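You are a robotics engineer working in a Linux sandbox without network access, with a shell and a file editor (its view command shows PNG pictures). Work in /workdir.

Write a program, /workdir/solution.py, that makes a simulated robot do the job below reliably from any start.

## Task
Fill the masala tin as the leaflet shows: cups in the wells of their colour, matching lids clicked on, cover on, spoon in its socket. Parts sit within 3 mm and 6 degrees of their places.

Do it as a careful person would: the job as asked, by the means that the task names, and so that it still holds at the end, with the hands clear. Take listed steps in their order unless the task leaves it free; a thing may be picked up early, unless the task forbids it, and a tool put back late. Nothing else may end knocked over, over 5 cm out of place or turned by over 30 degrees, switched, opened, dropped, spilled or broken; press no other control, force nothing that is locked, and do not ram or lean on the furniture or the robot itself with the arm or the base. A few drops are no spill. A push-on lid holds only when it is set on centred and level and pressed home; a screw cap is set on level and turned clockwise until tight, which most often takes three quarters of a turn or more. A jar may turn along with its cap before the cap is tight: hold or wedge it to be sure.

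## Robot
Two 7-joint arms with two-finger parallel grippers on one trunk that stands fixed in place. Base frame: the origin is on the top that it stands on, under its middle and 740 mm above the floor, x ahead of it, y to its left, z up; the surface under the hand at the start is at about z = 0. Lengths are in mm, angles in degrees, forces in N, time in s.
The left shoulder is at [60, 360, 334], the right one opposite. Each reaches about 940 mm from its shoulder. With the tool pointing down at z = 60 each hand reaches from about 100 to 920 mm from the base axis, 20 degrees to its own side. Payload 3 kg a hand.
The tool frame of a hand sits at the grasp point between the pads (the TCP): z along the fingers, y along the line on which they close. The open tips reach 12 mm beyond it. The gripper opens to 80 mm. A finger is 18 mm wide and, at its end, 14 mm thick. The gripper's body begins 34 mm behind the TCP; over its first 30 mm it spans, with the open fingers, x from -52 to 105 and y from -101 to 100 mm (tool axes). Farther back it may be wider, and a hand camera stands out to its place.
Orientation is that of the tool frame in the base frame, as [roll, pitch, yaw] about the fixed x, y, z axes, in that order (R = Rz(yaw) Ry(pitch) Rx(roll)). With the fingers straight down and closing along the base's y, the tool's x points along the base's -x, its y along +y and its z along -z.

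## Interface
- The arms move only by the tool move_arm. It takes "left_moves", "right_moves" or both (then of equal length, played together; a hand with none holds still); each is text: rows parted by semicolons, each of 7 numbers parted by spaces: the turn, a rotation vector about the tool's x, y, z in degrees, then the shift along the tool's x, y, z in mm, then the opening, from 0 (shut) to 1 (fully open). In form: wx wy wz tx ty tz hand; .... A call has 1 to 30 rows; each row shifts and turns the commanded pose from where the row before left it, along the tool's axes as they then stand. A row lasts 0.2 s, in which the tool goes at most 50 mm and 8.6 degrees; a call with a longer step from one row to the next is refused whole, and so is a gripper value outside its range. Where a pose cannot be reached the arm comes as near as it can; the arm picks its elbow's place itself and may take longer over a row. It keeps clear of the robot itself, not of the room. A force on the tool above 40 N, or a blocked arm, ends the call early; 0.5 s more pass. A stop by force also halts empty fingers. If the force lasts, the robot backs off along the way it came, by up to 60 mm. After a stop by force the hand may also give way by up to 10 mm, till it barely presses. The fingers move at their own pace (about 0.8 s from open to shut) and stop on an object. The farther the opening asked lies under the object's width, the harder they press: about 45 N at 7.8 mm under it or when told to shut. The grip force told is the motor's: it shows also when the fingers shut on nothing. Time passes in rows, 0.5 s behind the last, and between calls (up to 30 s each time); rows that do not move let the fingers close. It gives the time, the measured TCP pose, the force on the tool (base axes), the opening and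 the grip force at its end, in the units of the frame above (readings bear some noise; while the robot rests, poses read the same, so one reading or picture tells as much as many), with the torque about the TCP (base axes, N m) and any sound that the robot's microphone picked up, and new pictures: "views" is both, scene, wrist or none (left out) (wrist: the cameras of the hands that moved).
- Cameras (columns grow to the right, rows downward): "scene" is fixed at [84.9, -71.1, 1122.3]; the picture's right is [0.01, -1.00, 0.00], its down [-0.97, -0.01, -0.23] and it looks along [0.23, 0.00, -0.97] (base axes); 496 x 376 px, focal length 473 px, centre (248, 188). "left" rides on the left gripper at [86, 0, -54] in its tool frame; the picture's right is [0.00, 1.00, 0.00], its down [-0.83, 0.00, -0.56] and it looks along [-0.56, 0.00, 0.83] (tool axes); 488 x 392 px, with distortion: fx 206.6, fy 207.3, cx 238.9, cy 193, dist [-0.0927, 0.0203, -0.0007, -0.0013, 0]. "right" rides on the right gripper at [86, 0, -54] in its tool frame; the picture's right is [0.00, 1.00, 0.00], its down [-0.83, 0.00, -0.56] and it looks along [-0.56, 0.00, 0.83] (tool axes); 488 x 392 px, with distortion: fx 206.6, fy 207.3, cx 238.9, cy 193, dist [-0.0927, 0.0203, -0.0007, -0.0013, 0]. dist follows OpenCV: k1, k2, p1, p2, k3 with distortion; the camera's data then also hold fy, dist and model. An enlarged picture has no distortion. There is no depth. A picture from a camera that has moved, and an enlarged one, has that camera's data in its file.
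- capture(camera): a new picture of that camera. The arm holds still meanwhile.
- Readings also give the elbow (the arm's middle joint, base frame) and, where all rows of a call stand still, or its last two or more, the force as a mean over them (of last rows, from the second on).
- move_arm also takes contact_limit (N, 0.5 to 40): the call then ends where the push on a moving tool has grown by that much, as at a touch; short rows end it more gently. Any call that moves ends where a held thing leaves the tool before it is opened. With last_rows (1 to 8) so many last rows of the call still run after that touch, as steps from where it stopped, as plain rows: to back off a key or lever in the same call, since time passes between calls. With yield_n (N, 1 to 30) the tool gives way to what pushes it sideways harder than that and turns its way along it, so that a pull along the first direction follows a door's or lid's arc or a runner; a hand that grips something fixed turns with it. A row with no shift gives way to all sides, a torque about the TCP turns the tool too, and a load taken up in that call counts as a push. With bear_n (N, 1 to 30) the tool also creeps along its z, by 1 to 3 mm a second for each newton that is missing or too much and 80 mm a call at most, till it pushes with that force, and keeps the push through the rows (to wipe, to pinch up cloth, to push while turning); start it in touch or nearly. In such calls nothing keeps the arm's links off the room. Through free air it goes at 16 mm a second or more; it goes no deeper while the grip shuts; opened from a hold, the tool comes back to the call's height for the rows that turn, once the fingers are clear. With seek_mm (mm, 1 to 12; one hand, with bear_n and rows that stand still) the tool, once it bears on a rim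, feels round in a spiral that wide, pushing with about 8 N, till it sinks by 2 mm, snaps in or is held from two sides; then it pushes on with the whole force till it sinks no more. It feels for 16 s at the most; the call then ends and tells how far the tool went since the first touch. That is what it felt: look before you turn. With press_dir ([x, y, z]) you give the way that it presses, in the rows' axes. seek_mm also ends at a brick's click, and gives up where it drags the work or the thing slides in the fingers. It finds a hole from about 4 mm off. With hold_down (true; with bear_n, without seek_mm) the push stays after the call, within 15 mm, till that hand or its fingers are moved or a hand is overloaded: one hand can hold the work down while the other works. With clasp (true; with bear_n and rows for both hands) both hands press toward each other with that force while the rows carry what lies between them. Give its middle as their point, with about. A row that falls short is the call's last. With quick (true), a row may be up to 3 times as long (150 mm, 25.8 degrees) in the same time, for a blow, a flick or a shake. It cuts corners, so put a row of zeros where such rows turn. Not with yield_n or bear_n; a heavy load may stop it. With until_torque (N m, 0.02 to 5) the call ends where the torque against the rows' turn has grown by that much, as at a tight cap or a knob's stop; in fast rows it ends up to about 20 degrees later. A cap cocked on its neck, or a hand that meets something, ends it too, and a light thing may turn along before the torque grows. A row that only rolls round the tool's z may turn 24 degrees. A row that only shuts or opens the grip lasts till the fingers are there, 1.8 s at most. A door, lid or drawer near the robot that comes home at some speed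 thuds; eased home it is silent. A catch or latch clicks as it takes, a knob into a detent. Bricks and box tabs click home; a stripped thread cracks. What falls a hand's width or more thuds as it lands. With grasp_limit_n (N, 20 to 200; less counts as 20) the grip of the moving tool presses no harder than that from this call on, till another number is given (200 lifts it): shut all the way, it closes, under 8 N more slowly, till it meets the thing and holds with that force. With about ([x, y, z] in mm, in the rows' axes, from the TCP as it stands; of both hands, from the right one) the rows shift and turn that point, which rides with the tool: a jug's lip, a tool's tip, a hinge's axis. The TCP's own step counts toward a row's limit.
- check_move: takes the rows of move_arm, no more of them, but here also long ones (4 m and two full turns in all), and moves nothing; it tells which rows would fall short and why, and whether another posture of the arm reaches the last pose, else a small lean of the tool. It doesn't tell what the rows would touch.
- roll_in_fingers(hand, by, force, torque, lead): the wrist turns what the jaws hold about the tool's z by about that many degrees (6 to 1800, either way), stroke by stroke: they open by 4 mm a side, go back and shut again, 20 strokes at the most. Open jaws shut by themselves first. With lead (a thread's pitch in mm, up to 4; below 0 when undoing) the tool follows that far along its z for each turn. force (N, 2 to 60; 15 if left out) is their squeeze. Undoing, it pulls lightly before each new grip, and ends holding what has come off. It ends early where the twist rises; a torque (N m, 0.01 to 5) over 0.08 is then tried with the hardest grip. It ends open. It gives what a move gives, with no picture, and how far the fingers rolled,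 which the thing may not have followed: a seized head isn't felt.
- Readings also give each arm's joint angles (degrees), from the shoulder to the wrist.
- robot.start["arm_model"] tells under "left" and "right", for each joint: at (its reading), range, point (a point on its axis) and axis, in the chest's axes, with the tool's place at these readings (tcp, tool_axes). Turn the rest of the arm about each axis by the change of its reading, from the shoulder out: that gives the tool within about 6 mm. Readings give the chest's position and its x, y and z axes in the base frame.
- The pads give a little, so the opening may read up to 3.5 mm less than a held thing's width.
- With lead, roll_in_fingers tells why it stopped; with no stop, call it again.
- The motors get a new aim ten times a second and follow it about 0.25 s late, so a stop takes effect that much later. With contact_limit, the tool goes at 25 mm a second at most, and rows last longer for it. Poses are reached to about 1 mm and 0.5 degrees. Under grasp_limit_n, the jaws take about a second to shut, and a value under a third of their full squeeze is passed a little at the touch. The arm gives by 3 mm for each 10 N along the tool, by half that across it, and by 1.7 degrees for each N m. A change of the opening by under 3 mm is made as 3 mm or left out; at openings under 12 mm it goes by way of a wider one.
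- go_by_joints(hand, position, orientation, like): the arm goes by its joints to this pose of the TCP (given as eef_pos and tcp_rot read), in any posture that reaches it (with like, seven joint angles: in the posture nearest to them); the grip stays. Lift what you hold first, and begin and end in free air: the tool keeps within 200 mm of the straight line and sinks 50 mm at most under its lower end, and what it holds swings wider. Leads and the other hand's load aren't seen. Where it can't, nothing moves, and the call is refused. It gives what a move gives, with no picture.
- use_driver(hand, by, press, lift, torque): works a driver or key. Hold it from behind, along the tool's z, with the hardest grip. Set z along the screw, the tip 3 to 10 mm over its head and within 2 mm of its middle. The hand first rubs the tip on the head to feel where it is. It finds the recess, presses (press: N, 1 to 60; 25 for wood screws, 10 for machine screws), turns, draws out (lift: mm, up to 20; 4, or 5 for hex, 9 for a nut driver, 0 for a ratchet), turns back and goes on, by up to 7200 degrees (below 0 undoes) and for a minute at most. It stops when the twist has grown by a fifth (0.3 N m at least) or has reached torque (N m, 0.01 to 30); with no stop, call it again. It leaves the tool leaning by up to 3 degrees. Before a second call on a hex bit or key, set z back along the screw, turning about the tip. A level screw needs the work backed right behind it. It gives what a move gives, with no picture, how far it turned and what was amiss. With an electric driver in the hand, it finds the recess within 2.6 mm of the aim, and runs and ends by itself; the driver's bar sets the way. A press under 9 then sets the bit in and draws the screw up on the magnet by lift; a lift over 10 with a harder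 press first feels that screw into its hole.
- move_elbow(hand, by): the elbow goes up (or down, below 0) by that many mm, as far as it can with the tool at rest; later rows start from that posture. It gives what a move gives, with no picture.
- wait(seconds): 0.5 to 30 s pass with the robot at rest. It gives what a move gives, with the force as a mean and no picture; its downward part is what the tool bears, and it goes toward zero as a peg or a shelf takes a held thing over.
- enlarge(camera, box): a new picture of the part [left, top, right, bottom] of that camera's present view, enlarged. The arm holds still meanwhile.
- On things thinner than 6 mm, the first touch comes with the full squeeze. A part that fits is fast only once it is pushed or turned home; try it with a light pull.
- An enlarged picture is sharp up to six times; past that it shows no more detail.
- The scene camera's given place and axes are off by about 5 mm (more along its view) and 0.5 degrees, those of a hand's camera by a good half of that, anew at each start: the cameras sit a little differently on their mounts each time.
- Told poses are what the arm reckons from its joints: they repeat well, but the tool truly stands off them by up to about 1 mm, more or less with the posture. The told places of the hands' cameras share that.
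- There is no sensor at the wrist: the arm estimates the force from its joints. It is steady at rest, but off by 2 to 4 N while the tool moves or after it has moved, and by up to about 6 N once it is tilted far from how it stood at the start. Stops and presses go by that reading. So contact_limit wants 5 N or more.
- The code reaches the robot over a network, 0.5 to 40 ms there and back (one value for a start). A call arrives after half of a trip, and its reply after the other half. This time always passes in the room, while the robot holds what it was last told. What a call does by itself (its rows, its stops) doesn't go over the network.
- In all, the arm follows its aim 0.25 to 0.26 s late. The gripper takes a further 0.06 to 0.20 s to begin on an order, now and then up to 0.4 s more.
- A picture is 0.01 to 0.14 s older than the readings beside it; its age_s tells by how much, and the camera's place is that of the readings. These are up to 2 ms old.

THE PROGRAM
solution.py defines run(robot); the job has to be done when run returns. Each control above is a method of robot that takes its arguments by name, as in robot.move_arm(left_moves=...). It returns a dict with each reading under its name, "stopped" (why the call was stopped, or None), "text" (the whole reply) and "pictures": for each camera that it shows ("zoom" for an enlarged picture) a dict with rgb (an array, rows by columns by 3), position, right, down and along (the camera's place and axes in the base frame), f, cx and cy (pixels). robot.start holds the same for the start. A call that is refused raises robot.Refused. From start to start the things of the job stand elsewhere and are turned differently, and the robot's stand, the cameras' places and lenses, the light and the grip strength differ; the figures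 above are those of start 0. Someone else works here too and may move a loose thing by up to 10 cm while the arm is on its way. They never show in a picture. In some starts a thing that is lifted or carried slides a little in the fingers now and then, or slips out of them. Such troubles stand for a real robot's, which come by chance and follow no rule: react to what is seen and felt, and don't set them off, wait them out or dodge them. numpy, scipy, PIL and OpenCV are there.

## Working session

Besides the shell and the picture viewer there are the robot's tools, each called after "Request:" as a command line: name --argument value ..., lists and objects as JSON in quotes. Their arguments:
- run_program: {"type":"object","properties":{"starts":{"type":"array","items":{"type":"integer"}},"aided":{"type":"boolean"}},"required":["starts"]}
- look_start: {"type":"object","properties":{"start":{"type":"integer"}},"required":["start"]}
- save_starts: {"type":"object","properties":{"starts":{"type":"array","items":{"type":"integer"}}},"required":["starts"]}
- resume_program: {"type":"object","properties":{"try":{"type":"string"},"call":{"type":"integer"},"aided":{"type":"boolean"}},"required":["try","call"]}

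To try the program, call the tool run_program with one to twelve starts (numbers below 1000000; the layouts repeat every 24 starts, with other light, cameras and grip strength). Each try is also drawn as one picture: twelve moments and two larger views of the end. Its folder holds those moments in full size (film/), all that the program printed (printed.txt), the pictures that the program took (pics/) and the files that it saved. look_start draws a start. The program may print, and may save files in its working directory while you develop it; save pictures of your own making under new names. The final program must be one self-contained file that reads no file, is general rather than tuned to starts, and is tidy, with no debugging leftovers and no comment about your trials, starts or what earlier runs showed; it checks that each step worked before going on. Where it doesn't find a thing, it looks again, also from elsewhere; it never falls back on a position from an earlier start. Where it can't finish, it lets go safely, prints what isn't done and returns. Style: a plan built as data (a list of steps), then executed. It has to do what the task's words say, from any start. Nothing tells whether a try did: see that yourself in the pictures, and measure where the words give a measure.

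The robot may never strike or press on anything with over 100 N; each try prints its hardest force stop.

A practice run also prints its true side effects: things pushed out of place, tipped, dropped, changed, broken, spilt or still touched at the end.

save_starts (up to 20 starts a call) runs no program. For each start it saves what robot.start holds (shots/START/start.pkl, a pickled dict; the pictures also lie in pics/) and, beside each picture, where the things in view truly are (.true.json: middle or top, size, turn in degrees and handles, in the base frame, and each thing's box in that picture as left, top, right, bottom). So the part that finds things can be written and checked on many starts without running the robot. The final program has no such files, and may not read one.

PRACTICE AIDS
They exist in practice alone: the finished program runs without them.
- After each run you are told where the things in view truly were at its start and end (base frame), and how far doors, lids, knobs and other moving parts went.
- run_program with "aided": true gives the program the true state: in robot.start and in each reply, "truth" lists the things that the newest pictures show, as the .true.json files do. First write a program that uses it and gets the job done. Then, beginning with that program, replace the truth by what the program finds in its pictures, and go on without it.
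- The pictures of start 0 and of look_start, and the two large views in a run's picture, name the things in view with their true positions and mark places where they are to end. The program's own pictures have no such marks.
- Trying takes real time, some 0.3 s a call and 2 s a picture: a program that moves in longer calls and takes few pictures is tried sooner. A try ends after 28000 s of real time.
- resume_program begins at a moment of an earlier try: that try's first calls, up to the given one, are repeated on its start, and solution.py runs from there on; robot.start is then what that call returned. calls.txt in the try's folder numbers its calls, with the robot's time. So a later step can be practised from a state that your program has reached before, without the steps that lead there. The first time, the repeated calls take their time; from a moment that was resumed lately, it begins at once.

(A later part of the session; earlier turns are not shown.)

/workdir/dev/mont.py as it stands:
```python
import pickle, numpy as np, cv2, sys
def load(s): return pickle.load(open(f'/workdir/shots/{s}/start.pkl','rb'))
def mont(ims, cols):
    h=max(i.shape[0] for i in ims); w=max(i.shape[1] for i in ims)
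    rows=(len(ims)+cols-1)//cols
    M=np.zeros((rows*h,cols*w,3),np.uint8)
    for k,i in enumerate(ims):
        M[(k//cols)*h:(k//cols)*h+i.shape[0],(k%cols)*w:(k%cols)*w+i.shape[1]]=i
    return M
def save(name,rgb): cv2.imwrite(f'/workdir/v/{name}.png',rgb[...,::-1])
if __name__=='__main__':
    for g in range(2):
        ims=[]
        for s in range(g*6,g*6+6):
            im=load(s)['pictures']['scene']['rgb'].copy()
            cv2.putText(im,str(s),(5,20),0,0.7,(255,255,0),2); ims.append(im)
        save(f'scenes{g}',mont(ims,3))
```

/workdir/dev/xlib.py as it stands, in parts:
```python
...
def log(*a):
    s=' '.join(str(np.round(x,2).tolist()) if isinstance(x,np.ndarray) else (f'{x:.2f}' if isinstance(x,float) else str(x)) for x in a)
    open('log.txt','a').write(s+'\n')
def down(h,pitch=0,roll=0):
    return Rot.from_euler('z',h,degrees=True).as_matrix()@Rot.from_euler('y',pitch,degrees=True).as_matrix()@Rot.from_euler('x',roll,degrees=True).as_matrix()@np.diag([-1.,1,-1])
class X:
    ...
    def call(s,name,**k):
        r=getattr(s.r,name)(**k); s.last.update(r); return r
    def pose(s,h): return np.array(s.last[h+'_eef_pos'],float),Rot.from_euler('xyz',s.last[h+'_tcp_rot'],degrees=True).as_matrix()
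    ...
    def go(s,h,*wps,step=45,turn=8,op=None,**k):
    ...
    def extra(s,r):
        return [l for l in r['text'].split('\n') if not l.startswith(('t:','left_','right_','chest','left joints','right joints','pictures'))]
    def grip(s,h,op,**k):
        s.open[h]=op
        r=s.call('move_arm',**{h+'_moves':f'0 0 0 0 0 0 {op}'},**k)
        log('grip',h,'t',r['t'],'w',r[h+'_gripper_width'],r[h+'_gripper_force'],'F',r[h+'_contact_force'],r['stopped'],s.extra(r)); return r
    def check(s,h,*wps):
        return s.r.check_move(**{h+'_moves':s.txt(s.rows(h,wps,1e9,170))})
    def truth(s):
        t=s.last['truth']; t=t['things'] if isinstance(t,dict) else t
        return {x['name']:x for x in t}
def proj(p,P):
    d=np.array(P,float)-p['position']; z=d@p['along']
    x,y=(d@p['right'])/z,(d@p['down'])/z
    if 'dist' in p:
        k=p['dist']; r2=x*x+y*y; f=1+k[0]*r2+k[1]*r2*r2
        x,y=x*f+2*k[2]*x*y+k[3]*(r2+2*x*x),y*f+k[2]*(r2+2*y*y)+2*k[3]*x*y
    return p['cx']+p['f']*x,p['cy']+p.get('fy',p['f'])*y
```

View /workdir/v/a.png

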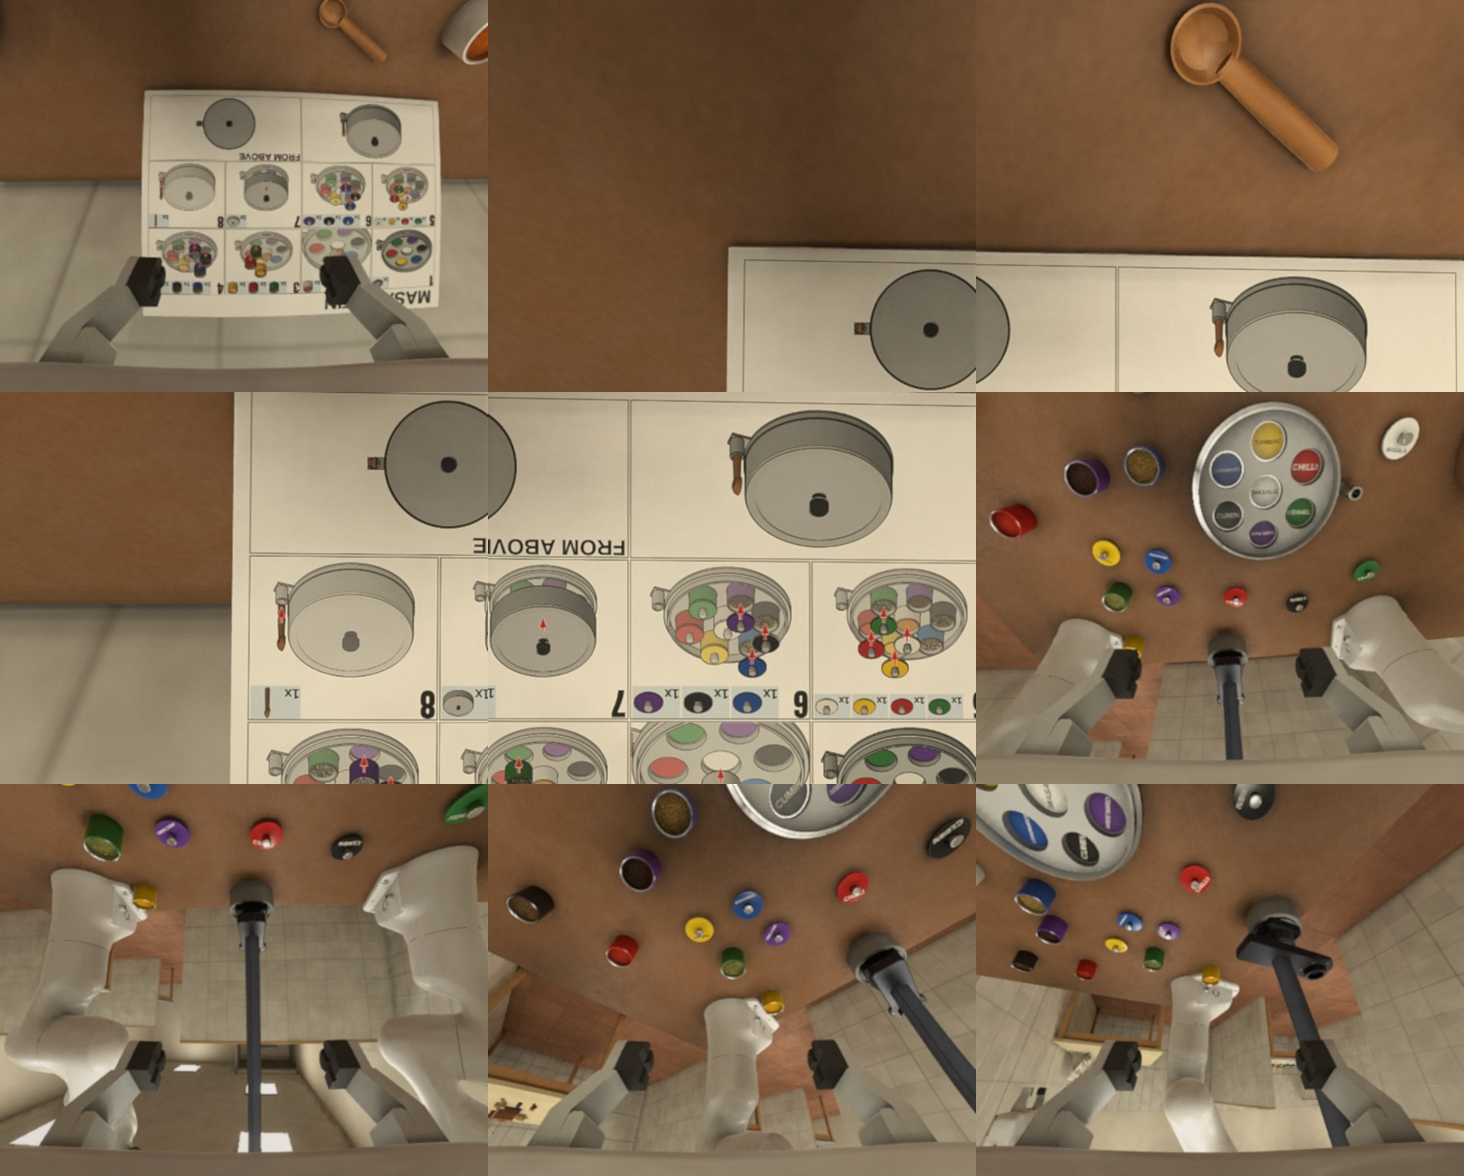

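```bash
cd /workdir/runs/005_start20; grep -E '^(left|right) \[' log.txt | sed -e 's/ hand would fall short//; s/(1 is at the shoulder)//; s/reaches the last pose//; s/about the base axes//; s/degrees/d/g; s/at its end/end/; s/with the tool turned by//' | awk '{$6=""; print}' | cut -c1-190 | grep -v '^left.*posture  from here)'
```

```text
left [43, 234, 32] -180  'left: row 2, 3 (row 2: joint 2, 4 end ; short by 167.0 mm and 62.0 d; no clear posture from here)'
left [43, 234, 32] -135  'left: row 2, 3 (row 2: joint 2, 4 end ; short by 167.0 mm and 47.0 d; no clear posture from here)'
left [43, 234, 32] -90  'left: row 2, 3 (row 2: joint 2, 4 end ; short by 167.0 mm and 31.0 d; no clear posture from here)'
left [43, 234, 32] -45  'left: row 2, 3 (row 2: joint 2, 4 end ; short by 167.0 mm and 16.0 d; no clear posture from here)'
left [43, 234, 32] 0  'left: row 2, 3 (row 2: joint 2, 4 end ; short by 167.0 mm and 0.0 d; no clear posture from here)'
left [43, 234, 32] 45  'left: row 2, 3 (row 2: joint 2, 4 end ; short by 167.0 mm and 16.0 d; no clear posture from here)'
left [43, 234, 32] 90  'left: row 2, 3 (row 2: joint 2, 4 end ; short by 167.0 mm and 31.0 d; no clear posture from here; it does [30.0, 0.0, 0.0] d )'
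left [43, 234, 32] 135  'left: row 2, 3 (row 2: joint 2, 4 end ; short by 167.0 mm and 47.0 d; no clear posture from here)'
left [105, 216, 32] -180  'left: row 2, 3 (row 2: joint 2, 4 end ; short by 105.0 mm and 52.0 d; no clear posture from here)'
left [105, 216, 32] -135  'left: row 2, 3 (row 2: joint 2, 4 end ; short by 106.0 mm and 39.0 d; no clear posture from here)'
left [105, 216, 32] -90  'left: row 2, 3 (row 2: joint 2, 4 end ; short by 105.0 mm and 25.0 d; no clear posture from here)'
left [105, 216, 32] -45  'left: row 2, 3 (row 2: joint 2, 4 end ; short by 106.0 mm and 13.0 d; no clear posture from here; it does [30.0, 0.0, 0.0] d )'
left [105, 216, 32] 0  'left: row 2, 3 (row 2: joint 2, 4 end ; short by 106.0 mm and 0.0 d; no clear posture from here)'
left [105, 216, 32] 45  'left: row 2, 3 (row 2: joint 2, 4 end ; short by 106.0 mm and 13.0 d; no clear posture from here)'
left [105, 216, 32] 90  'left: row 2, 3 (row 2: joint 2, 4 end ; short by 105.0 mm and 25.0 d; no clear posture from here; it does [11.0, 11.0, 0.0] d )'
left [105, 216, 32] 135  'left: row 2, 3 (row 2: joint 2, 4 end ; short by 106.0 mm and 39.0 d; no clear posture from here; it does [11.0, -11.0, 0.0] d )'
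left [41, 118, 22] -180  'left: row 3 (row 3: joint 2, 4 end ; short by 179.0 mm and 0.0 d; no clear posture from here; it does [-15.0, 0.0, 0.0] d )'
left [41, 118, 22] -135  'left: row 3 (row 3: joint 2, 4 end ; short by 179.0 mm and 0.0 d; another posture of the arm )'
left [41, 118, 22] -90  'left: row 3 (row 3: joint 2, 4 end ; short by 179.0 mm and 0.0 d; another posture of the arm )'
left [41, 118, 22] -45  'left: row 3 (row 3: joint 2, 4 end ; short by 179.0 mm and 0.0 d; another posture of the arm )'
left [41, 118, 22] 0  'left: row 3 (row 3: joint 2, 4 end ; short by 179.0 mm and 0.0 d; no clear posture from here; it does [-15.0, 0.0, 0.0] d )'
left [41, 118, 22] 45  'left: row 3 (row 3: joint 2, 4 end ; short by 179.0 mm and 0.0 d; another posture of the arm )'
left [41, 118, 22] 90  'left: row 2, 3 (row 2: joint 2, 4, 7 end ; short by 33.0 mm and 7.0 d; no clear posture from here; it does [-15.0, 0.0, 0.0] d )'
left [41, 118, 22] 135  'left: row 2, 3 (row 2: joint 2, 7 end ; short by 112.0 mm and 35.0 d; another posture of the arm )'
left [104, 37, 22] -180  'every row is in reach'
left [104, 37, 22] -135  'every row is in reach'
left [104, 37, 22] -90  "left: row 3 (row 3: the arm would meet the robot's body; short by 47.0 mm and 0.0 d; no clear posture from here; it does [-11.0, 11.0, 0.0] d )"
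left [104, 37, 22] -45  "left: row 3 (row 3: the arm would meet the robot's body; short by 35.0 mm and 0.0 d; no clear posture from here; it does [-11.0, 11.0, 0.0] d )"
left [104, 37, 22] 0  "left: row 3 (row 3: the arm would meet the robot's body; short by 25.0 mm and 0.0 d; no clear posture from here; it does [-15.0, 0.0, 0.0] d )"
left [104, 37, 22] 45  "left: row 3 (row 3: the arm would meet the robot's body; short by 44.0 mm and 0.0 d; another posture of the arm )"
left [104, 37, 22] 90  "left: row 2, 3 (row 2: the arm would meet the robot's body; short by 20.0 mm and 6.0 d; no clear posture from here; it does [-11.0, 11.0, 0.0] d )"
left [104, 37, 22] 135  "left: row 2, 3 (row 2: the arm would meet the robot's body; short by 82.0 mm and 38.0 d; no clear posture from here; it does [-11.0, 11.0, 0.0] d )"
left [88, 222, 32] -180  'left: row 2, 3 (row 2: joint 2, 4 end ; short by 123.0 mm and 55.0 d; no clear posture from here)'
left [88, 222, 32] -135  'left: row 2, 3 (row 2: joint 2, 4 end ; short by 123.0 mm and 42.0 d; no clear posture from here)'
left [88, 222, 32] -90  'left: row 2, 3 (row 2: joint 2, 4 end ; short by 122.0 mm and 27.0 d; no clear posture from here)'
left [88, 222, 32] -45  'left: row 2, 3 (row 2: joint 2, 4 end ; short by 122.0 mm and 14.0 d; no clear posture from here)'
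left [88, 222, 32] 0  'left: row 2, 3 (row 2: joint 2, 4 end ; short by 122.0 mm and 0.0 d; no clear posture from here)'
left [88, 222, 32] 45  'left: row 2, 3 (row 2: joint 2, 4 end ; short by 122.0 mm and 14.0 d; no clear posture from here)'
left [88, 222, 32] 90  'left: row 2, 3 (row 2: joint 2, 4 end ; short by 122.0 mm and 27.0 d; no clear posture from here; it does [21.0, 21.0, 0.0] d )'
left [88, 222, 32] 135  'left: row 2, 3 (row 2: joint 2, 4 end ; short by 123.0 mm and 42.0 d; no clear posture from here; it does [15.0, 0.0, 0.0] d )'
right [43, 234, 32] -180  "right: row 1, 2, 3 (row 1: the arm would meet the robot's body; short by 5.0 mm and 1.0 d; no clear posture from here)"
right [43, 234, 32] -135  "right: row 2, 3 (row 2: the arm would meet the robot's body; short by 191.0 mm and 55.0 d; no clear posture from here)"
right [43, 234, 32] -90  "right: row 2, 3 (row 2: the arm would meet the robot's body; short by 121.0 mm and 23.0 d; no clear posture from here)"
right [43, 234, 32] -45  'right: row 2, 3 (row 2: the arm would meet the other arm; short by 101.0 mm and 10.0 d; no clear posture from here)'
right [43, 234, 32] 0  'right: row 2, 3 (row 2: the arm would meet the other arm; short by 104.0 mm and 0.0 d; no clear posture from here)'
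right [43, 234, 32] 45  'right: row 2, 3 (row 2: the arm would meet the other arm; short by 147.0 mm and 14.0 d; no clear posture from here)'
right [43, 234, 32] 90  'right: row 2, 3 (row 2: the arm would meet the other arm; short by 133.0 mm and 25.0 d; no clear posture from here)'
right [43, 234, 32] 135  'right: row 2, 3 (row 2: the arm would meet the other arm; short by 100.0 mm and 28.0 d; no clear posture from here)'
right [105, 216, 32] -180  "right: row 2, 3 (row 2: the arm would meet the robot's body; short by 183.0 mm and 91.0 d; no clear posture from here)"
right [105, 216, 32] -135  "right: row 2, 3 (row 2: the arm would meet the robot's body; short by 140.0 mm and 53.0 d; no clear posture from here)"
right [105, 216, 32] -90  "right: row 2, 3 (row 2: the arm would meet the robot's body; short by 77.0 mm and 19.0 d; no clear posture from here)"
right [105, 216, 32] -45  'right: row 2, 3 (row 2: the arm would meet the other arm; short by 45.0 mm and 6.0 d; no clear posture from here; it does [30.0, 0.0, 0.0] d )'
right [105, 216, 32] 0  'right: row 2, 3 (row 2: the arm would meet the other arm; short by 42.0 mm and 0.0 d; no clear posture from here)'
right [105, 216, 32] 45  'right: row 2, 3 (row 2: the arm would meet the other arm; short by 86.0 mm and 11.0 d; no clear posture from here)'
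right [105, 216, 32] 90  'right: row 2, 3 (row 2: the arm would meet the other arm; short by 50.0 mm and 13.0 d; no clear posture from here; it does [11.0, 11.0, 0.0] d )'
right [105, 216, 32] 135  'right: row 2, 3 (row 2: the arm would meet the other arm; short by 41.0 mm and 15.0 d; no clear posture from here; it does [11.0, -11.0, 0.0] d )'
right [41, 118, 22] -180  "right: row 2, 3 (row 2: the arm would meet the robot's body; short by 206.0 mm and 86.0 d; no clear posture from here; it does [-11.0, -11.0, 0.0] d )"
right [41, 118, 22] -135  "right: row 2, 3 (row 2: the arm would meet the robot's body; short by 163.0 mm and 50.0 d; another posture of the arm )"
right [41, 118, 22] -90  "right: row 2, 3 (row 2: the arm would meet the robot's body; short by 104.0 mm and 22.0 d; another posture of the arm )"
right [41, 118, 22] -45  "right: row 2, 3 (row 2: the arm would meet the robot's body; short by 49.0 mm and 5.0 d; another posture of the arm )"
right [41, 118, 22] 0  "right: row 2, 3 (row 2: the arm would meet the robot's body; short by 31.0 mm and 0.0 d; no clear posture from here; it does [-15.0, 0.0, 0.0] d )"
right [41, 118, 22] 45  "right: row 2, 3 (row 2: the arm would meet the robot's body; short by 31.0 mm and 3.0 d; no clear posture from here; it does [-11.0, -11.0, 0.0] d )"
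right [41, 118, 22] 90  "right: row 2, 3 (row 2: the arm would meet the robot's body; short by 44.0 mm and 10.0 d; no clear posture from here; it does [-11.0, -11.0, 0.0] d )"
right [41, 118, 22] 135  "right: row 2, 3 (row 2: the arm would meet the robot's body; short by 44.0 mm and 13.0 d; no clear posture from here; it does [-11.0, -11.0, 0.0] d )"
right [104, 37, 22] -180  "right: row 2, 3 (row 2: the arm would meet the robot's body; short by 133.0 mm and 82.0 d; another posture of the arm )"
right [104, 37, 22] -135  "right: row 2, 3 (row 2: the arm would meet the robot's body; short by 97.0 mm and 44.0 d; another posture of the arm )"
right [104, 37, 22] -90  "right: row 2, 3 (row 2: the arm would meet the robot's body; short by 41.0 mm and 13.0 d; no clear posture from here; it does [-11.0, 11.0, 0.0] d )"
right [104, 37, 22] -45  "right: row 3 (row 3: the arm would meet the robot's body; short by 154.0 mm and 0.0 d; no clear posture from here; it does [-11.0, 11.0, 0.0] d )"
right [104, 37, 22] 0  "right: row 3 (row 3: the arm would meet the robot's body; short by 22.0 mm and 0.0 d; no clear posture from here; it does [-15.0, 0.0, 0.0] d )"
right [104, 37, 22] 45  'every row is in reach'
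right [104, 37, 22] 90  "right: row 3 (row 3: the arm would meet the robot's body; short by 43.0 mm and 0.0 d; no clear posture from here; it does [-11.0, 11.0, 0.0] d )"
right [104, 37, 22] 135  "right: row 3 (row 3: the arm would meet the robot's body; short by 33.0 mm and 0.0 d; no clear posture from here; it does [-11.0, 11.0, 0.0] d )"
right [88, 222, 32] -180  "right: row 2, 3 (row 2: the arm would meet the robot's body; short by 198.0 mm and 91.0 d; no clear posture from here)"
right [88, 222, 32] -135  "right: row 2, 3 (row 2: the arm would meet the robot's body; short by 153.0 mm and 53.0 d; no clear posture from here)"
right [88, 222, 32] -90  "right: row 2, 3 (row 2: the arm would meet the robot's body; short by 87.0 mm and 20.0 d; no clear posture from here)"
right [88, 222, 32] -45  'right: row 2, 3 (row 2: the arm would meet the other arm; short by 61.0 mm and 7.0 d; no clear posture from here)'
right [88, 222, 32] 0  'right: row 2, 3 (row 2: the arm would meet the other arm; short by 60.0 mm and 0.0 d; no clear posture from here)'
right [88, 222, 32] 45  'right: row 2, 3 (row 2: the arm would meet the other arm; short by 103.0 mm and 12.0 d; no clear posture from here)'
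right [88, 222, 32] 90  'right: row 2, 3 (row 2: the arm would meet the other arm; short by 74.0 mm and 17.0 d; no clear posture from here; it does [21.0, 21.0, 0.0] d )'
right [88, 222, 32] 135  'right: row 2, 3 (row 2: the arm would meet the other arm; short by 58.0 mm and 20.0 d; no clear posture from here; it does [21.0, 21.0, 0.0] d )'
```

```bash
cd /workdir; cat > dev/e2.py <<'E'
def run(robot):
    x=X(robot); T=x.truth(); D=[]
    def shot(tag,h,box=None):
        r=robot.capture(camera=h) if box is None else robot.enlarge(camera=h,box=box)
        p=list(r['pictures'].values())[0]; D.append((tag,h,x.pose(h),p)); return p
    x.go('left',([420,480,330],down(0)))
    c=np.array(T['masala tin base']['centre'])
    x.go('right',([450,-200,330],down(0)))
    for hd,z,pit in ((-60,150,20),(0,150,20),(0,90,0),(60,150,20),(120,150,20),(120,90,0),(180,150,20),(180,90,0)):
        R=down(hd,pit); u=np.array([np.cos(np.radians(hd)),np.sin(np.radians(hd)),0])
        x.go('right',(np.array([c[0],c[1],z])+u*(30 if pit else 0),R))
        shot('tin','right'); shot('tinz','right',[110,30,370,240])
    c=np.array(T['masala tin cover']['centre'])
    x.go('right',([400,-200,250],down(90)))
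    for hd in (0,90,-90):
        u=np.array([np.cos(np.radians(hd)),np.sin(np.radians(hd)),0])
        x.go('right',(np.array([c[0],c[1],200])-u*40,down(hd))); shot('cover','right')
    for n in ('spice spoon','masala lid','turmeric cup'):
        c=np.array(T[n]['centre'])
        x.go('right',([400,-150,250],down(30)))
        for hd in (0,90) if n=='spice spoon' else (-30,60,150):
          for back in (0,120):
            u=np.array([np.cos(np.radians(hd)),np.sin(np.radians(hd)),0])
            x.go('right',(np.array([c[0],c[1],85])-u*back,down(hd))); p=shot(n,'right')
            a,b=proj(p,c); shot(n+'z','right',[int(a-70),int(b-56),int(a+70),int(b+56)])
    x.go('right',([480,-100,200],down(0)),([560,-120,150],down(0,-20)))
    p=shot('leaf','right')
    pickle.dump((D,T),open('d.pkl','wb'))
    for P in ([655,-200,45],[655,-50,45],[700,-240,125]):
        a,b=proj(p,P); shot('leafz','right',[int(a-55),int(b-44),int(a+55),int(b+44)])
E
cat dev/xlib.py dev/e2.py > solution.py
```

```text
(no output)
```

Request:
run_program --starts '[13]' --aided true

```text
start 13: the program crashed; ended at 35 s after 37 calls; force stops 0; side effects: none; picture: runs/006_start13/film.png
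truly, at the start (base frame, mm): masala tin base middle [339.0, -109.0, 18.0], turned -90.0 degrees; masala cup middle [274.0, 203.0, 21.0], turned -110.0 degrees; turmeric cup middle [167.0, 177.0, 21.0], turned -65.0 degrees; chilli cup middle [555.0, 274.0, 21.0], turned -143.0 degrees; fennel cup middle [427.0, 68.0, 21.0], turned -117.0 degrees; mustard cup middle [522.0, 68.0, 21.0], turned -144.0 degrees; cumin cup middle [558.0, 189.0, 21.0], turned 137.0 degrees; coriander cup middle [343.0, 98.0, 21.0], turned -12.0 degrees; masala tin cover middle [330.0, -436.0, 43.0], turned -93.0 degrees; spice spoon middle [494.0, -60.0, 6.0], turned -174.0 degrees; masala lid middle [125.0, -30.0, 12.0], turned -1.0 degrees; turmeric lid middle [417.0, 206.0, 12.0], turned 131.0 degrees; chilli lid middle [96.0, 70.0, 12.0], turned -24.0 degrees; mustard lid middle [270.0, 374.0, 12.0], turned 99.0 degrees; cumin lid middle [120.0, -159.0, 12.0], turned -83.0 degrees; coriander lid middle [253.0, 73.0, 12.0], turned -126.0 degrees
truly, at the end (base frame, mm): masala tin base middle [339.0, -109.0, 18.0], turned -90.0 degrees; masala cup middle [274.0, 203.0, 21.0], turned -110.0 degrees; turmeric cup middle [167.0, 177.0, 21.0], turned -65.0 degrees; chilli cup middle [555.0, 274.0, 21.0], turned -143.0 degrees; fennel cup middle [427.0, 68.0, 21.0], turned -117.0 degrees; mustard cup middle [522.0, 68.0, 21.0], turned -144.0 degrees; cumin cup middle [558.0, 189.0, 21.0], turned 137.0 degrees; coriander cup middle [343.0, 98.0, 21.0], turned -12.0 degrees; masala tin cover middle [330.0, -436.0, 43.0], turned -93.0 degrees; spice spoon middle [494.0, -60.0, 6.0], turned -174.0 degrees; masala lid middle [125.0, -30.0, 12.0], turned -1.0 degrees; turmeric lid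 middle [417.0, 206.0, 12.0], turned 131.0 degrees; chilli lid middle [96.0, 70.0, 12.0], turned -24.0 degrees; fennel lid middle [157.0, -500.0, 12.0], turned 40.0 degrees; mustard lid middle [270.0, 374.0, 12.0], turned 99.0 degrees; cumin lid middle [120.0, -159.0, 12.0], turned -83.0 degrees
Traceback (most recent call last):
  File "solution.py", line 80, in run
    a,b=proj(p,c); shot(n+'z','right',[int(a-70),int(b-56),int(a+70),int(b+56)])
                   ~~~~^^^^^^^^^^^^^^^^^^^^^^^^^^^^^^^^^^^^^^^^^^^^^^^^^^^^^^^^^
  File "solution.py", line 59, in shot
    r=robot.capture(camera=h) if box is None else robot.enlarge(camera=h,box=box)
                                                  ~~~~~~~~~~~~~^^^^^^^^^^^^^^^^^^
Refused: -98 is not a number from 0 to 488
```

```bash
cd /workdir; cut -c1-330 runs/006_start13/log.txt | tail -12
```

```text
go right t 10.20 to [339.0, -109.0, 90.0] err [1.2, 0.1, 0.3] rot [-0.1, 0.2, 0.1] F [-0.4, -1.3, 0.8] w 80.00 0.10 stop None []
go right t 12.40 to [354.0, -83.02, 150.0] err [-0.5, -0.98, 0.6] rot [0.17, 0.2, 0.09] F [-0.2, -2.0, 0.3] w 80.00 0.10 stop None []
go right t 14.70 to [324.0, -83.02, 150.0] err [-0.3, 0.82, -0.5] rot [-0.13, 0.0, 0.09] F [-0.2, -1.7, 2.1] w 80.00 0.10 stop None []
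go right t 15.90 to [339.0, -109.0, 90.0] err [0.0, 0.1, -0.4] rot [0.3, 0.1, -0.1] F [-0.4, -2.8, 1.9] w 80.00 0.10 stop None []
go right t 18.10 to [309.0, -109.0, 150.0] err [-0.2, -0.2, 0.4] rot [-0.17, -0.1, -0.09] F [-0.8, -2.0, 0.9] w 80.00 0.10 stop None []
go right t 19.50 to [339.0, -109.0, 90.0] err [-0.4, 0.1, 0.0] rot [-0.1, -0.1, -0.4] F [0.0, -2.4, 0.8] w 80.00 0.10 stop None []
go right t 22.50 to [400.0, -200.0, 250.0] err [0.9, 0.3, 0.1] rot [-0.1, -0.1, 0.1] F [-0.8, -2.2, 0.6] w 80.00 0.10 stop None []
go right t 25.90 to [290.0, -436.0, 200.0] err [18.4, 37.8, 8.2] rot [-0.11, -0.09, 14.6] F [-0.5, -1.5, 2.5] w 80.00 0.10 stop None ["right hand out of reach, approached as far as the arm can: row 11 (row 11: the arm would meet the robot's body; short by 21.0 mm and 7.0 degrees)"]
go right t 28.60 to [330.0, -476.0, 200.0] err [0.3, 0.2, 0.8] rot [0.1, -0.1, 0.2] F [0.0, -1.9, 1.1] w 80.00 0.00 stop None []
go right t 33.40 to [330.0, -396.0, 200.0] err [-0.4, -10.9, 0.5] rot [0.36, -0.23, -25.1] F [-0.2, -2.1, 2.1] w 80.00 0.00 stop None ["right hand out of reach, approached as far as the arm can: row 21 (row 21: the arm would meet the robot's body; short by 3.0 mm and 8.0 degrees)"]
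go right t 34.20 to [400.0, -150.0, 250.0] err [-70.5, -256.9, -49.5] rot [0.37, 0.3, -145.2] F [-0.2, -2.2, 2.0] w 80.00 0.30 stop None ["right hand out of reach, approached as far as the arm can: row 1 (row 1: the arm would meet the robot's body; short by 14.0 mm and 8.0 degrees)"]
go right t 35.00 to [494.0, -60.0, 85.0] err [-164.5, -346.9, 115.5] rot [0.49, 0.11, -115.2] F [-0.2, -2.1, 1.9] w 80.00 0.00 stop None ["right hand out of reach, approached as far as the arm can: row 1 (row 1: the arm would meet the robot's body; short by 27.0 mm and 8.0 degrees)"]
```

```bash
cd /workdir; cat > dev/e3.py <<'E'
def run(robot):
    x=X(robot); J=[]; PR=[]
    def rec(tag):
        J.append((tag,{k:x.last[k] for k in x.last if k.endswith(('angles','eef_pos','tcp_rot','elbow')) or k=='t'}))
    def rpy(R): return Rot.from_matrix(R).as_euler('xyz',degrees=True).tolist()
    def gj(h,p,R,like=None):
        k={} if like is None else {'like':like}
        t=time.time()
        try:
            r=x.call('go_by_joints',hand=h,position=p,orientation=rpy(R),**k)
            log('gj',h,p,like,'->',r[h+'_joint angles'],r[h+'_eef_pos'],'t',r['t'],x.extra(r),round(time.time()-t,1))
        except robot.Refused as e: log('gj refused',h,p,e)
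        rec('gj')
    rec('s')
    x.go('left',([330,700,300],down(45))); rec('m')
    gj('right',[400,-100,200],down(40))
    for p,hd in (([300,0,150],60),([500,100,150],0),([550,-500,150],0),([300,-600,150],-60),([450,-300,150],0),([400,-100,200],40),([400,-100,200],140),([400,-100,200],-50),([400,-100,200],40)):
        x.go('right',(p,down(hd))); rec('m'); log('   ',x.last['right_joint angles'])
    def probe(tag,*w):
        r=x.check('right',*w); PR.append((tag,x.last['right_joint angles'],x.last['left_joint angles'],w,r['text']))
    for z in (25,60,100,150,250):
        for hd in (0,90,180):
            probe('post',([300,0,z],down(hd)),([0,0,z],down(hd)))
            probe('lbase',([330,230,z],down(hd)),([60,360,z],down(hd)))
            probe('rbase',([400,-300,z],down(hd)),([60,-360,z],down(hd)))
        for hd in (45,135):
            probe('post',([210,-100,z],down(hd)),([0,0,z],down(hd)))
            probe('post',([210,100,z],down(hd)),([0,0,z],down(hd)))
            probe('lbase',([250,170,z],down(hd)),([60,360,z],down(hd)))
    gj('right',[400,-100,200],down(40),[70,10,-35,130,10,40,0])
    x.go('right',([400,-100,120],down(40))); rec('m'); log('   ',x.last['right_joint angles'])
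    x.go('right',([400,-100,200],down(40))); rec('m'); log('   ',x.last['right_joint angles'])
    gj('right',[400,-100,200],down(40),[-30,-40,70,130,40,60,0])
    x.go('right',([400,-100,120],down(40))); rec('m'); log('   ',x.last['right_joint angles'])
    x.go('right',([400,-100,200],down(40))); rec('m'); log('   ',x.last['right_joint angles'])
    gj('right',[400,-100,200],down(40),[-130,-40,150,130,0,60,0])
    x.go('right',([400,-100,120],down(40))); rec('m'); log('   ',x.last['right_joint angles'])
    gj('right',[400,-100,200],down(40),[37,0,0,140,0,40,0])
    gj('right',[400,-100,200],down(200))
    gj('right',[330,-700,300],down(-45))
    pickle.dump((J,PR,robot.start['arm_model']),open('d.pkl','wb'))
E
cat dev/xlib.py dev/e3.py > solution.py
```

```text
(no output)
```

Request:
run_program --starts '[13]'

```text
start 13: the program ran to its end; ended at 63 s after 97 calls; force stops 0; side effects: none; picture: runs/007_start13/film.png
truly, at the start (base frame, mm): masala tin base middle [339.0, -109.0, 18.0], turned -90.0 degrees; masala cup middle [274.0, 203.0, 21.0], turned -110.0 degrees; turmeric cup middle [167.0, 177.0, 21.0], turned -65.0 degrees; chilli cup middle [555.0, 274.0, 21.0], turned -143.0 degrees; fennel cup middle [427.0, 68.0, 21.0], turned -117.0 degrees; mustard cup middle [522.0, 68.0, 21.0], turned -144.0 degrees; cumin cup middle [558.0, 189.0, 21.0], turned 137.0 degrees; coriander cup middle [343.0, 98.0, 21.0], turned -12.0 degrees; masala tin cover middle [330.0, -436.0, 43.0], turned -93.0 degrees; spice spoon middle [494.0, -60.0, 6.0], turned -174.0 degrees; masala lid middle [125.0, -30.0, 12.0], turned -1.0 degrees; turmeric lid middle [417.0, 206.0, 12.0], turned 131.0 degrees; chilli lid middle [96.0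, 70.0, 12.0], turned -24.0 degrees; mustard lid middle [270.0, 374.0, 12.0], turned 99.0 degrees; cumin lid middle [120.0, -159.0, 12.0], turned -83.0 degrees; coriander lid middle [253.0, 73.0, 12.0], turned -126.0 degrees
truly, at the end (base frame, mm): masala tin base middle [339.0, -109.0, 18.0], turned -90.0 degrees; masala cup middle [274.0, 203.0, 21.0], turned -110.0 degrees; turmeric cup middle [167.0, 177.0, 21.0], turned -65.0 degrees; chilli cup middle [555.0, 274.0, 21.0], turned -143.0 degrees; fennel cup middle [427.0, 68.0, 21.0], turned -117.0 degrees; mustard cup middle [522.0, 68.0, 21.0], turned -144.0 degrees; cumin cup middle [558.0, 189.0, 21.0], turned 137.0 degrees; coriander cup middle [343.0, 98.0, 21.0], turned -12.0 degrees; masala tin cover middle [330.0, -436.0, 43.0], turned -93.0 degrees; spice spoon middle [494.0, -60.0, 6.0], turned -174.0 degrees; masala lid middle [125.0, -30.0, 12.0], turned -1.0 degrees; turmeric lid middle [417.0, 206.0, 12.0], turned 131.0 degrees; chilli lid middle [96.0, 70.0, 12.0], turned -24.0 degrees; mustard lid middle [270.0, 374.0, 12.0], turned 99.0 degrees; cumin lid middle [120.0, -159.0, 12.0], turned -83.0 degrees; coriander lid middle [253.0, 73.0, 12.0], turned -126.0 degrees
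```

```bash
cd /workdir; sed -e 's/ F \[.*stop/ /; s/ rot \[[^]]*\]//' runs/007_start13/log.txt | cut -c1-260; python3 - <<'E'
import pickle,re,numpy as np
J,PR,M=pickle.load(open('runs/007_start13/d.pkl','rb'))
from collections import defaultdict
out=defaultdict(list)
for tag,qr,ql,w,t in PR:
    m=re.search(r'row (\d): (.*?); short by ([\d.]+)',t)
    hd=round(np.degrees(np.arctan2(-w[1][1][1,0],-w[1][1][0,0])))
    why={'b':'B','o':'O'}.get('b' if 'body' in m[2] else 'o' if 'other' in m[2] else 'j','J') if m else ''
    out[(tag,tuple(w[0][0][:2]),hd)].append(f"{m[1]}{why}{float(m[3]):.0f}" if m else 'ok')
for k,v in out.items(): print(k,v)
print(PR[0][1],PR[0][2])
E
```

```text
go left t 3.70 to [330.0, 700.0, 300.0] err [0.1, -0.1, 0.6]  None []
gj right [400, -100, 200] None -> [42.9, -8.0, -5.6, 149.9, -1.2, 37.9, -1.8] [400.1, -100.0, 200.0] t 5.10 [] 0.60
go right t 6.60 to [300.0, 0.0, 150.0] err [-0.7, -0.1, -0.5]  None []
    [52.0, 0.1, 4.4, 150.4, -0.2, 29.4, -3.3]
go right t 8.70 to [500.0, 100.0, 150.0] err [0.7, 0.6, -1.2]  None []
    [50.5, 28.5, -4.6, 107.0, 3.1, 45.0, 44.6]
go right t 12.80 to [550.0, -500.0, 150.0] err [2.6, -0.2, -1.3]  None []
    [12.1, 12.6, -27.4, 134.8, 10.6, 34.6, -23.8]
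go right t 15.10 to [300.0, -600.0, 150.0] err [-0.1, 0.3, 0.1]  None []
    [-12.1, -17.2, -38.3, 166.3, -22.1, 29.1, 30.2]
go right t 17.40 to [450.0, -300.0, 150.0] err [1.0, 0.5, -0.6]  None []
    [28.9, -5.5, -20.9, 156.9, -4.0, 28.4, 11.8]
go right t 19.90 to [400.0, -100.0, 200.0] err [-0.5, -2.1, 0.1]  None []
    [43.8, -8.2, -6.7, 150.0, -1.7, 38.2, -1.7]
go right t 23.10 to [400.0, -100.0, 200.0] err [-0.1, -0.4, -0.2]  None []
    [55.4, -8.4, -18.4, 149.9, -4.5, 38.0, -99.4]
go right t 28.30 to [400.0, -100.0, 200.0] err [-0.9, 1.3, -0.2]  None ['right hand out of reach, approached as far as the arm can: row 21 (row 21: joint 2, 7 at its end (1 is at the shoulder); short by 1.0 mm and 3.0 degrees)']
    [128.0, -98.7, -77.5, 142.4, -85.5, 104.1, -208.8]
go right t 29.10 to [400.0, -100.0, 200.0] err [-2.0, 1.2, 0.0]  None ['right hand out of reach, approached as far as the arm can: row 1 (row 1: joint 2, 7 at its end (1 is at the shoulder); short by 1.0 mm and 8.0 degrees)']
    [128.0, -98.5, -77.5, 142.6, -85.3, 104.0, -208.6]
gj right [400, -100, 200] [70, 10, -35, 130, 10, 40, 0] -> [69.7, -9.4, -33.2, 149.8, -8.4, 38.3, 3.3] [400.4, -100.6, 199.8] t 38.50 [] 2.40
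go right t 39.50 to [400.0, -100.0, 120.0] err [-0.2, 0.7, 0.2]  None []
    [70.7, 5.3, -32.0, 151.0, 6.8, 24.9, -7.0]
go right t 40.40 to [400.0, -100.0, 200.0] err [-0.2, -0.8, 0.3]  None []
    [68.9, -9.5, -32.4, 149.9, -8.2, 38.3, 3.1]
gj right [400, -100, 200] [-30, -40, 70, 130, 40, 60, 0] -> [-25.9, -17.6, 65.3, 148.9, 24.8, 41.2, -20.7] [400.2, -100.3, 200.1] t 43.90 [] 1.50
go right t 45.20 to [400.0, -100.0, 120.0] err [-1.0, -0.2, -0.6]  None []
    [-24.2, 9.2, 58.6, 150.7, -18.8, 26.0, 11.1]
go right t 46.40 to [400.0, -100.0, 200.0] err [0.0, 0.2, 0.6]  None []
    [-20.0, -14.8, 59.1, 149.2, 20.2, 40.2, -17.5]
gj right [400, -100, 200] [-130, -40, 150, 130, 0, 60, 0] -> [-88.0, 13.9, 123.6, 149.5, -18.3, 39.4, 10.7] [400.2, -100.3, 199.9] t 49.20 [] 1.20
go right t 50.30 to [400.0, -100.0, 120.0] err [-0.7, 0.2, -0.6]  None []
    [-83.5, -8.5, 123.8, 150.6, 16.4, 26.0, -14.3]
gj right [400, -100, 200] [37, 0, 0, 140, 0, 40, 0] -> [34.2, -8.1, 3.3, 150.0, 0.8, 37.8, -3.2] [399.4, -100.0, 200.3] t 54.50 [] 1.70
gj right [400, -100, 200] None -> [91.7, -13.7, -55.9, 149.3, -18.1, 39.8, -149.6] [400.1, -100.0, 200.7] t 58.60 [] 2.00
gj right [330, -700, 300] None -> [-49.9, -17.3, -1.8, 142.3, -0.3, 55.0, -6.5] [329.6, -700.5, 300.1] t 63.40 [] 2.20
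('post', (300, 0), 0) ['1J221', '1J195', '1J169', '1J146', '1J144']
('lbase', (330, 230), 0) ['1J366', '1J351', '1J338', '1J327', '1J328']
('rbase', (400, -300), 0) ['1J266', '1J244', '1J224', '1J207', '1J207']
('post', (300, 0), 90) ['1J222', '1J196', '1J170', '1J146', '1J146']
('lbase', (330, 230), 90) ['1J376', '1J361', '1J348', '1J337', '1J337']
('rbase', (400, -300), 90) ['1J267', '1J245', '1J225', '1J207', '1J207']
('post', (300, 0), 180) ['2B86', '2J71', '2J75', '2B51', '2B29']
('lbase', (330, 230), 180) ['1J137', '1J134', '1J130', '1J124', '1J116']
('rbase', (400, -300), 180) ['2B302', '2B318', '2B325', '2B321', '2J216']
('post', (210, -100), 45) ['1J255', '1J232', '1J211', '1J192', '1J192']
('post', (210, 100), 45) ['1J322', '1J305', '1J289', '1J275', '1J274']
('lbase', (250, 170), 45) ['1J350', '1J334', '1J320', '1J307', '1J307']
('post', (210, -100), 135) ['1B42', '1B59', '1B52', '2B52', '2B20']
('post', (210, 100), 135) ['1J25', '1J23', '1J25', '1J22', '2B22']
('lbase', (250, 170), 135) ['1J89', '1J86', '1J85', '1J79', '1J57']
[128.0, -98.5, -77.5, 142.6, -85.3, 104.0, -208.6] [-24.5, -19.5, -26.1, 142.4, -10.4, 55.4, 1.4]
```

```bash
cd /workdir; cat > dev/e4.py <<'E'
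def run(robot):
    x=X(robot); PR=[]; D=[]
    def rpy(R): return Rot.from_matrix(R).as_euler('xyz',degrees=True).tolist()
    def gj(h,p,R,like=None):
        k={} if like is None else {'like':like}
        return x.call('go_by_joints',hand=h,position=p,orientation=rpy(R),**k)
    def shot(tag,h,box=None):
        r=robot.capture(camera=h) if box is None else robot.enlarge(camera=h,box=box)
        p=list(r['pictures'].values())[0]; D.append((tag,h,x.pose('left'),x.pose('right'),p)); return p
    x.go('right',([400,-200,200],down(0)))
    x.go('left',([400,300,330],down(-45)),([400,150,330],down(-90,-56)))
    shot('hand','left',[110,80,370,300])
    x.go('right',([400,-200,200],down(90)))
    shot('hand','left',[110,80,370,300])
    x.grip('right',0.3)
    shot('hand','left',[170,170,310,282])
    x.grip('right',1)
    x.go('left',([400,300,330],down(-45)),([330,700,300],down(45)))
    x.go('right',([400,-100,200],down(70)))
    def probe(tag,*w):
        r=x.check('right',*w); PR.append((tag,x.last['right_joint angles'],x.last['left_joint angles'],w,r['text']))
    for z in (25,60,100,150,250):
        for hd in (0,90,180):
            probe('post',([300,0,z],down(hd)),([0,0,z],down(hd)))
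            probe('lbase',([330,230,z],down(hd)),([60,360,z],down(hd)))
        for hd in (0,90,135):
            probe('rbase',([450,-300,z],down(hd)),([60,-360,z],down(hd)))
        for hd in (45,135):
            probe('post',([210,-100,z],down(hd)),([0,0,z],down(hd)))
            probe('post',([210,100,z],down(hd)),([0,0,z],down(hd)))
            probe('lbase',([250,170,z],down(hd)),([60,360,z],down(hd)))
    x.go('right',([330,-60,200],down(130)),([300,-150,120],down(150,-45)))
    shot('post','right');
    x.go('right',([150,-130,150],down(120,-40)))
    shot('post','right');
    x.go('right',([330,120,150],down(140,-45)))
    shot('lbase','right');
    pickle.dump((D,PR,robot.start['arm_model']),open('d.pkl','wb'))
E
cat dev/xlib.py dev/e4.py > solution.py
```

```text
(no output)
```

Request:
run_program --starts '[13]' --aided true

```text
start 13: the program ran to its end; ended at 30 s after 91 calls; force stops 0; side effects: none; picture: runs/008_start13/film.png
truly, at the start (base frame, mm): masala tin base middle [339.0, -109.0, 18.0], turned -90.0 degrees; masala cup middle [274.0, 203.0, 21.0], turned -110.0 degrees; turmeric cup middle [167.0, 177.0, 21.0], turned -65.0 degrees; chilli cup middle [555.0, 274.0, 21.0], turned -143.0 degrees; fennel cup middle [427.0, 68.0, 21.0], turned -117.0 degrees; mustard cup middle [522.0, 68.0, 21.0], turned -144.0 degrees; cumin cup middle [558.0, 189.0, 21.0], turned 137.0 degrees; coriander cup middle [343.0, 98.0, 21.0], turned -12.0 degrees; masala tin cover middle [330.0, -436.0, 43.0], turned -93.0 degrees; spice spoon middle [494.0, -60.0, 6.0], turned -174.0 degrees; masala lid middle [125.0, -30.0, 12.0], turned -1.0 degrees; turmeric lid middle [417.0, 206.0, 12.0], turned 131.0 degrees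; chilli lid middle [96.0, 70.0, 12.0], turned -24.0 degrees; mustard lid middle [270.0, 374.0, 12.0], turned 99.0 degrees; cumin lid middle [120.0, -159.0, 12.0], turned -83.0 degrees; coriander lid middle [253.0, 73.0, 12.0], turned -126.0 degrees
truly, at the end (base frame, mm): masala tin base middle [339.0, -109.0, 18.0], turned -90.0 degrees; masala cup middle [274.0, 203.0, 21.0], turned -110.0 degrees; turmeric cup middle [167.0, 177.0, 21.0], turned -65.0 degrees; chilli cup middle [555.0, 274.0, 21.0], turned -143.0 degrees; fennel cup middle [427.0, 68.0, 21.0], turned -117.0 degrees; mustard cup middle [522.0, 68.0, 21.0], turned -144.0 degrees; cumin cup middle [558.0, 189.0, 21.0], turned 137.0 degrees; coriander cup middle [343.0, 98.0, 21.0], turned -12.0 degrees; masala tin cover middle [330.0, -436.0, 43.0], turned -93.0 degrees; spice spoon middle [494.0, -60.0, 6.0], turned -174.0 degrees; masala lid middle [125.0, -30.0, 12.0], turned -1.0 degrees; turmeric lid middle [417.0, 206.0, 12.0], turned 131.0 degrees; chilli lid middle [96.0, 70.0, 12.0], turned -24.0 degrees; mustard lid middle [270.0, 374.0, 12.0], turned 99.0 degrees; coriander lid middle [253.0, 73.0, 12.0], turned -126.0 degrees; leaflet middle [680.0, -113.0, 133.0], turned -91.0 degrees
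```

```bash
cd /workdir; grep -v 'None \[\]' runs/008_start13/log.txt | sed -e 's/ F \[.*stop/ /; s/ rot \[[^]]*\]//'  | cut -c1-260; cd dev; python3 - <<'E'
import pickle,re,numpy as np
from mont import *
from xlib import proj
D,PR,M=pickle.load(open('../runs/008_start13/d.pkl','rb'))
from collections import defaultdict
out=defaultdict(list)
for tag,qr,ql,w,t in PR:
    m=re.search(r'row (\d): (.*?); short by ([\d.]+)',t)
    hd=round(np.degrees(np.arctan2(-w[1][1][1,0],-w[1][1][0,0])))
    why={'b':'B','o':'O'}.get('b' if 'body' in m[2] else 'o' if 'other' in m[2] else 'j','J') if m else ''
    out[(tag,tuple(w[0][0][:2]),hd)].append(f"{m[1]}{why}{float(m[3]):.0f}" if m else 'ok')
for k,v in out.items(): print(k,v)
print(PR[0][1],PR[0][2])
ims=[]
for i,(tag,h,L,R,p) in enumerate(D):
    im=p['rgb'].copy()
    if tag=='hand':
        for a in range(-120,121,20):
            for z in range(-220,21,20):
                P=R[0]+R[1]@(np.array([0,a,z]) if i==0 else np.array([a,0,z]))
                u,v=proj(p,P); cv2.circle(im,(int(round(u)),int(round(v))),2 if a==0 and z==0 else 1,(255,0,0) if a%100 or z%100 else (0,255,0),-1)
    ims.append(im[::-1,::-1])
save('a',mont(ims,3))
E
```

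```text
go right t 28.10 to [150.0, -130.0, 150.0] err [48.5, -5.9, -9.8]  None ['right hand out of reach, approached as far as the arm can: row 3 (row 3: joint 4 at its end (1 is at the shoulder); short by 11.0 mm and 2.0 degrees)']
('post', (300, 0), 0) ['2B140', '2B123', '2B114', '2B103', '2B80']
('lbase', (330, 230), 0) ['2B203', '2O204', '2B200', '2O200', '2O229']
('post', (300, 0), 90) ['2B136', '2B121', '2B110', '2B99', '2B76']
('lbase', (330, 230), 90) ['2B198', '2B198', '2B200', '2O187', '2O228']
('post', (300, 0), 180) ['2B86', '2B71', '2B61', '2B50', '2B27']
('lbase', (330, 230), 180) ['2B159', '2O175', '2O173', '2O175', '2O173']
('rbase', (450, -300), 0) ['2B211', '2J236', '2J256', '2B274', '2B223']
('rbase', (450, -300), 90) ['2J209', '2J236', '2J256', '2B274', '2J220']
('rbase', (450, -300), 135) ['2B176', '2J235', '2J256', '2B274', '2J222']
('post', (210, -100), 45) ['2B129', '2B113', '2B94', '2B76', '2B29']
('post', (210, 100), 45) ['2B126', '2B80', '2B41', '2B29', '2B10']
('lbase', (250, 170), 45) ['2B210', '2B209', '2B206', '2O188', '2O246']
('post', (210, -100), 135) ['2B89', '2B73', '2B64', '2B52', '2B20']
('post', (210, 100), 135) ['2B128', '2B113', '2B92', '2B64', '2B16']
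('lbase', (250, 170), 135) ['2O158', '2O178', '2O185', '2O188', '2O196']
[35.0, -7.9, 2.6, 150.0, 0.2, 37.8, -32.3] [-27.2, -19.1, -23.5, 142.4, -9.0, 55.5, 0.6]
```

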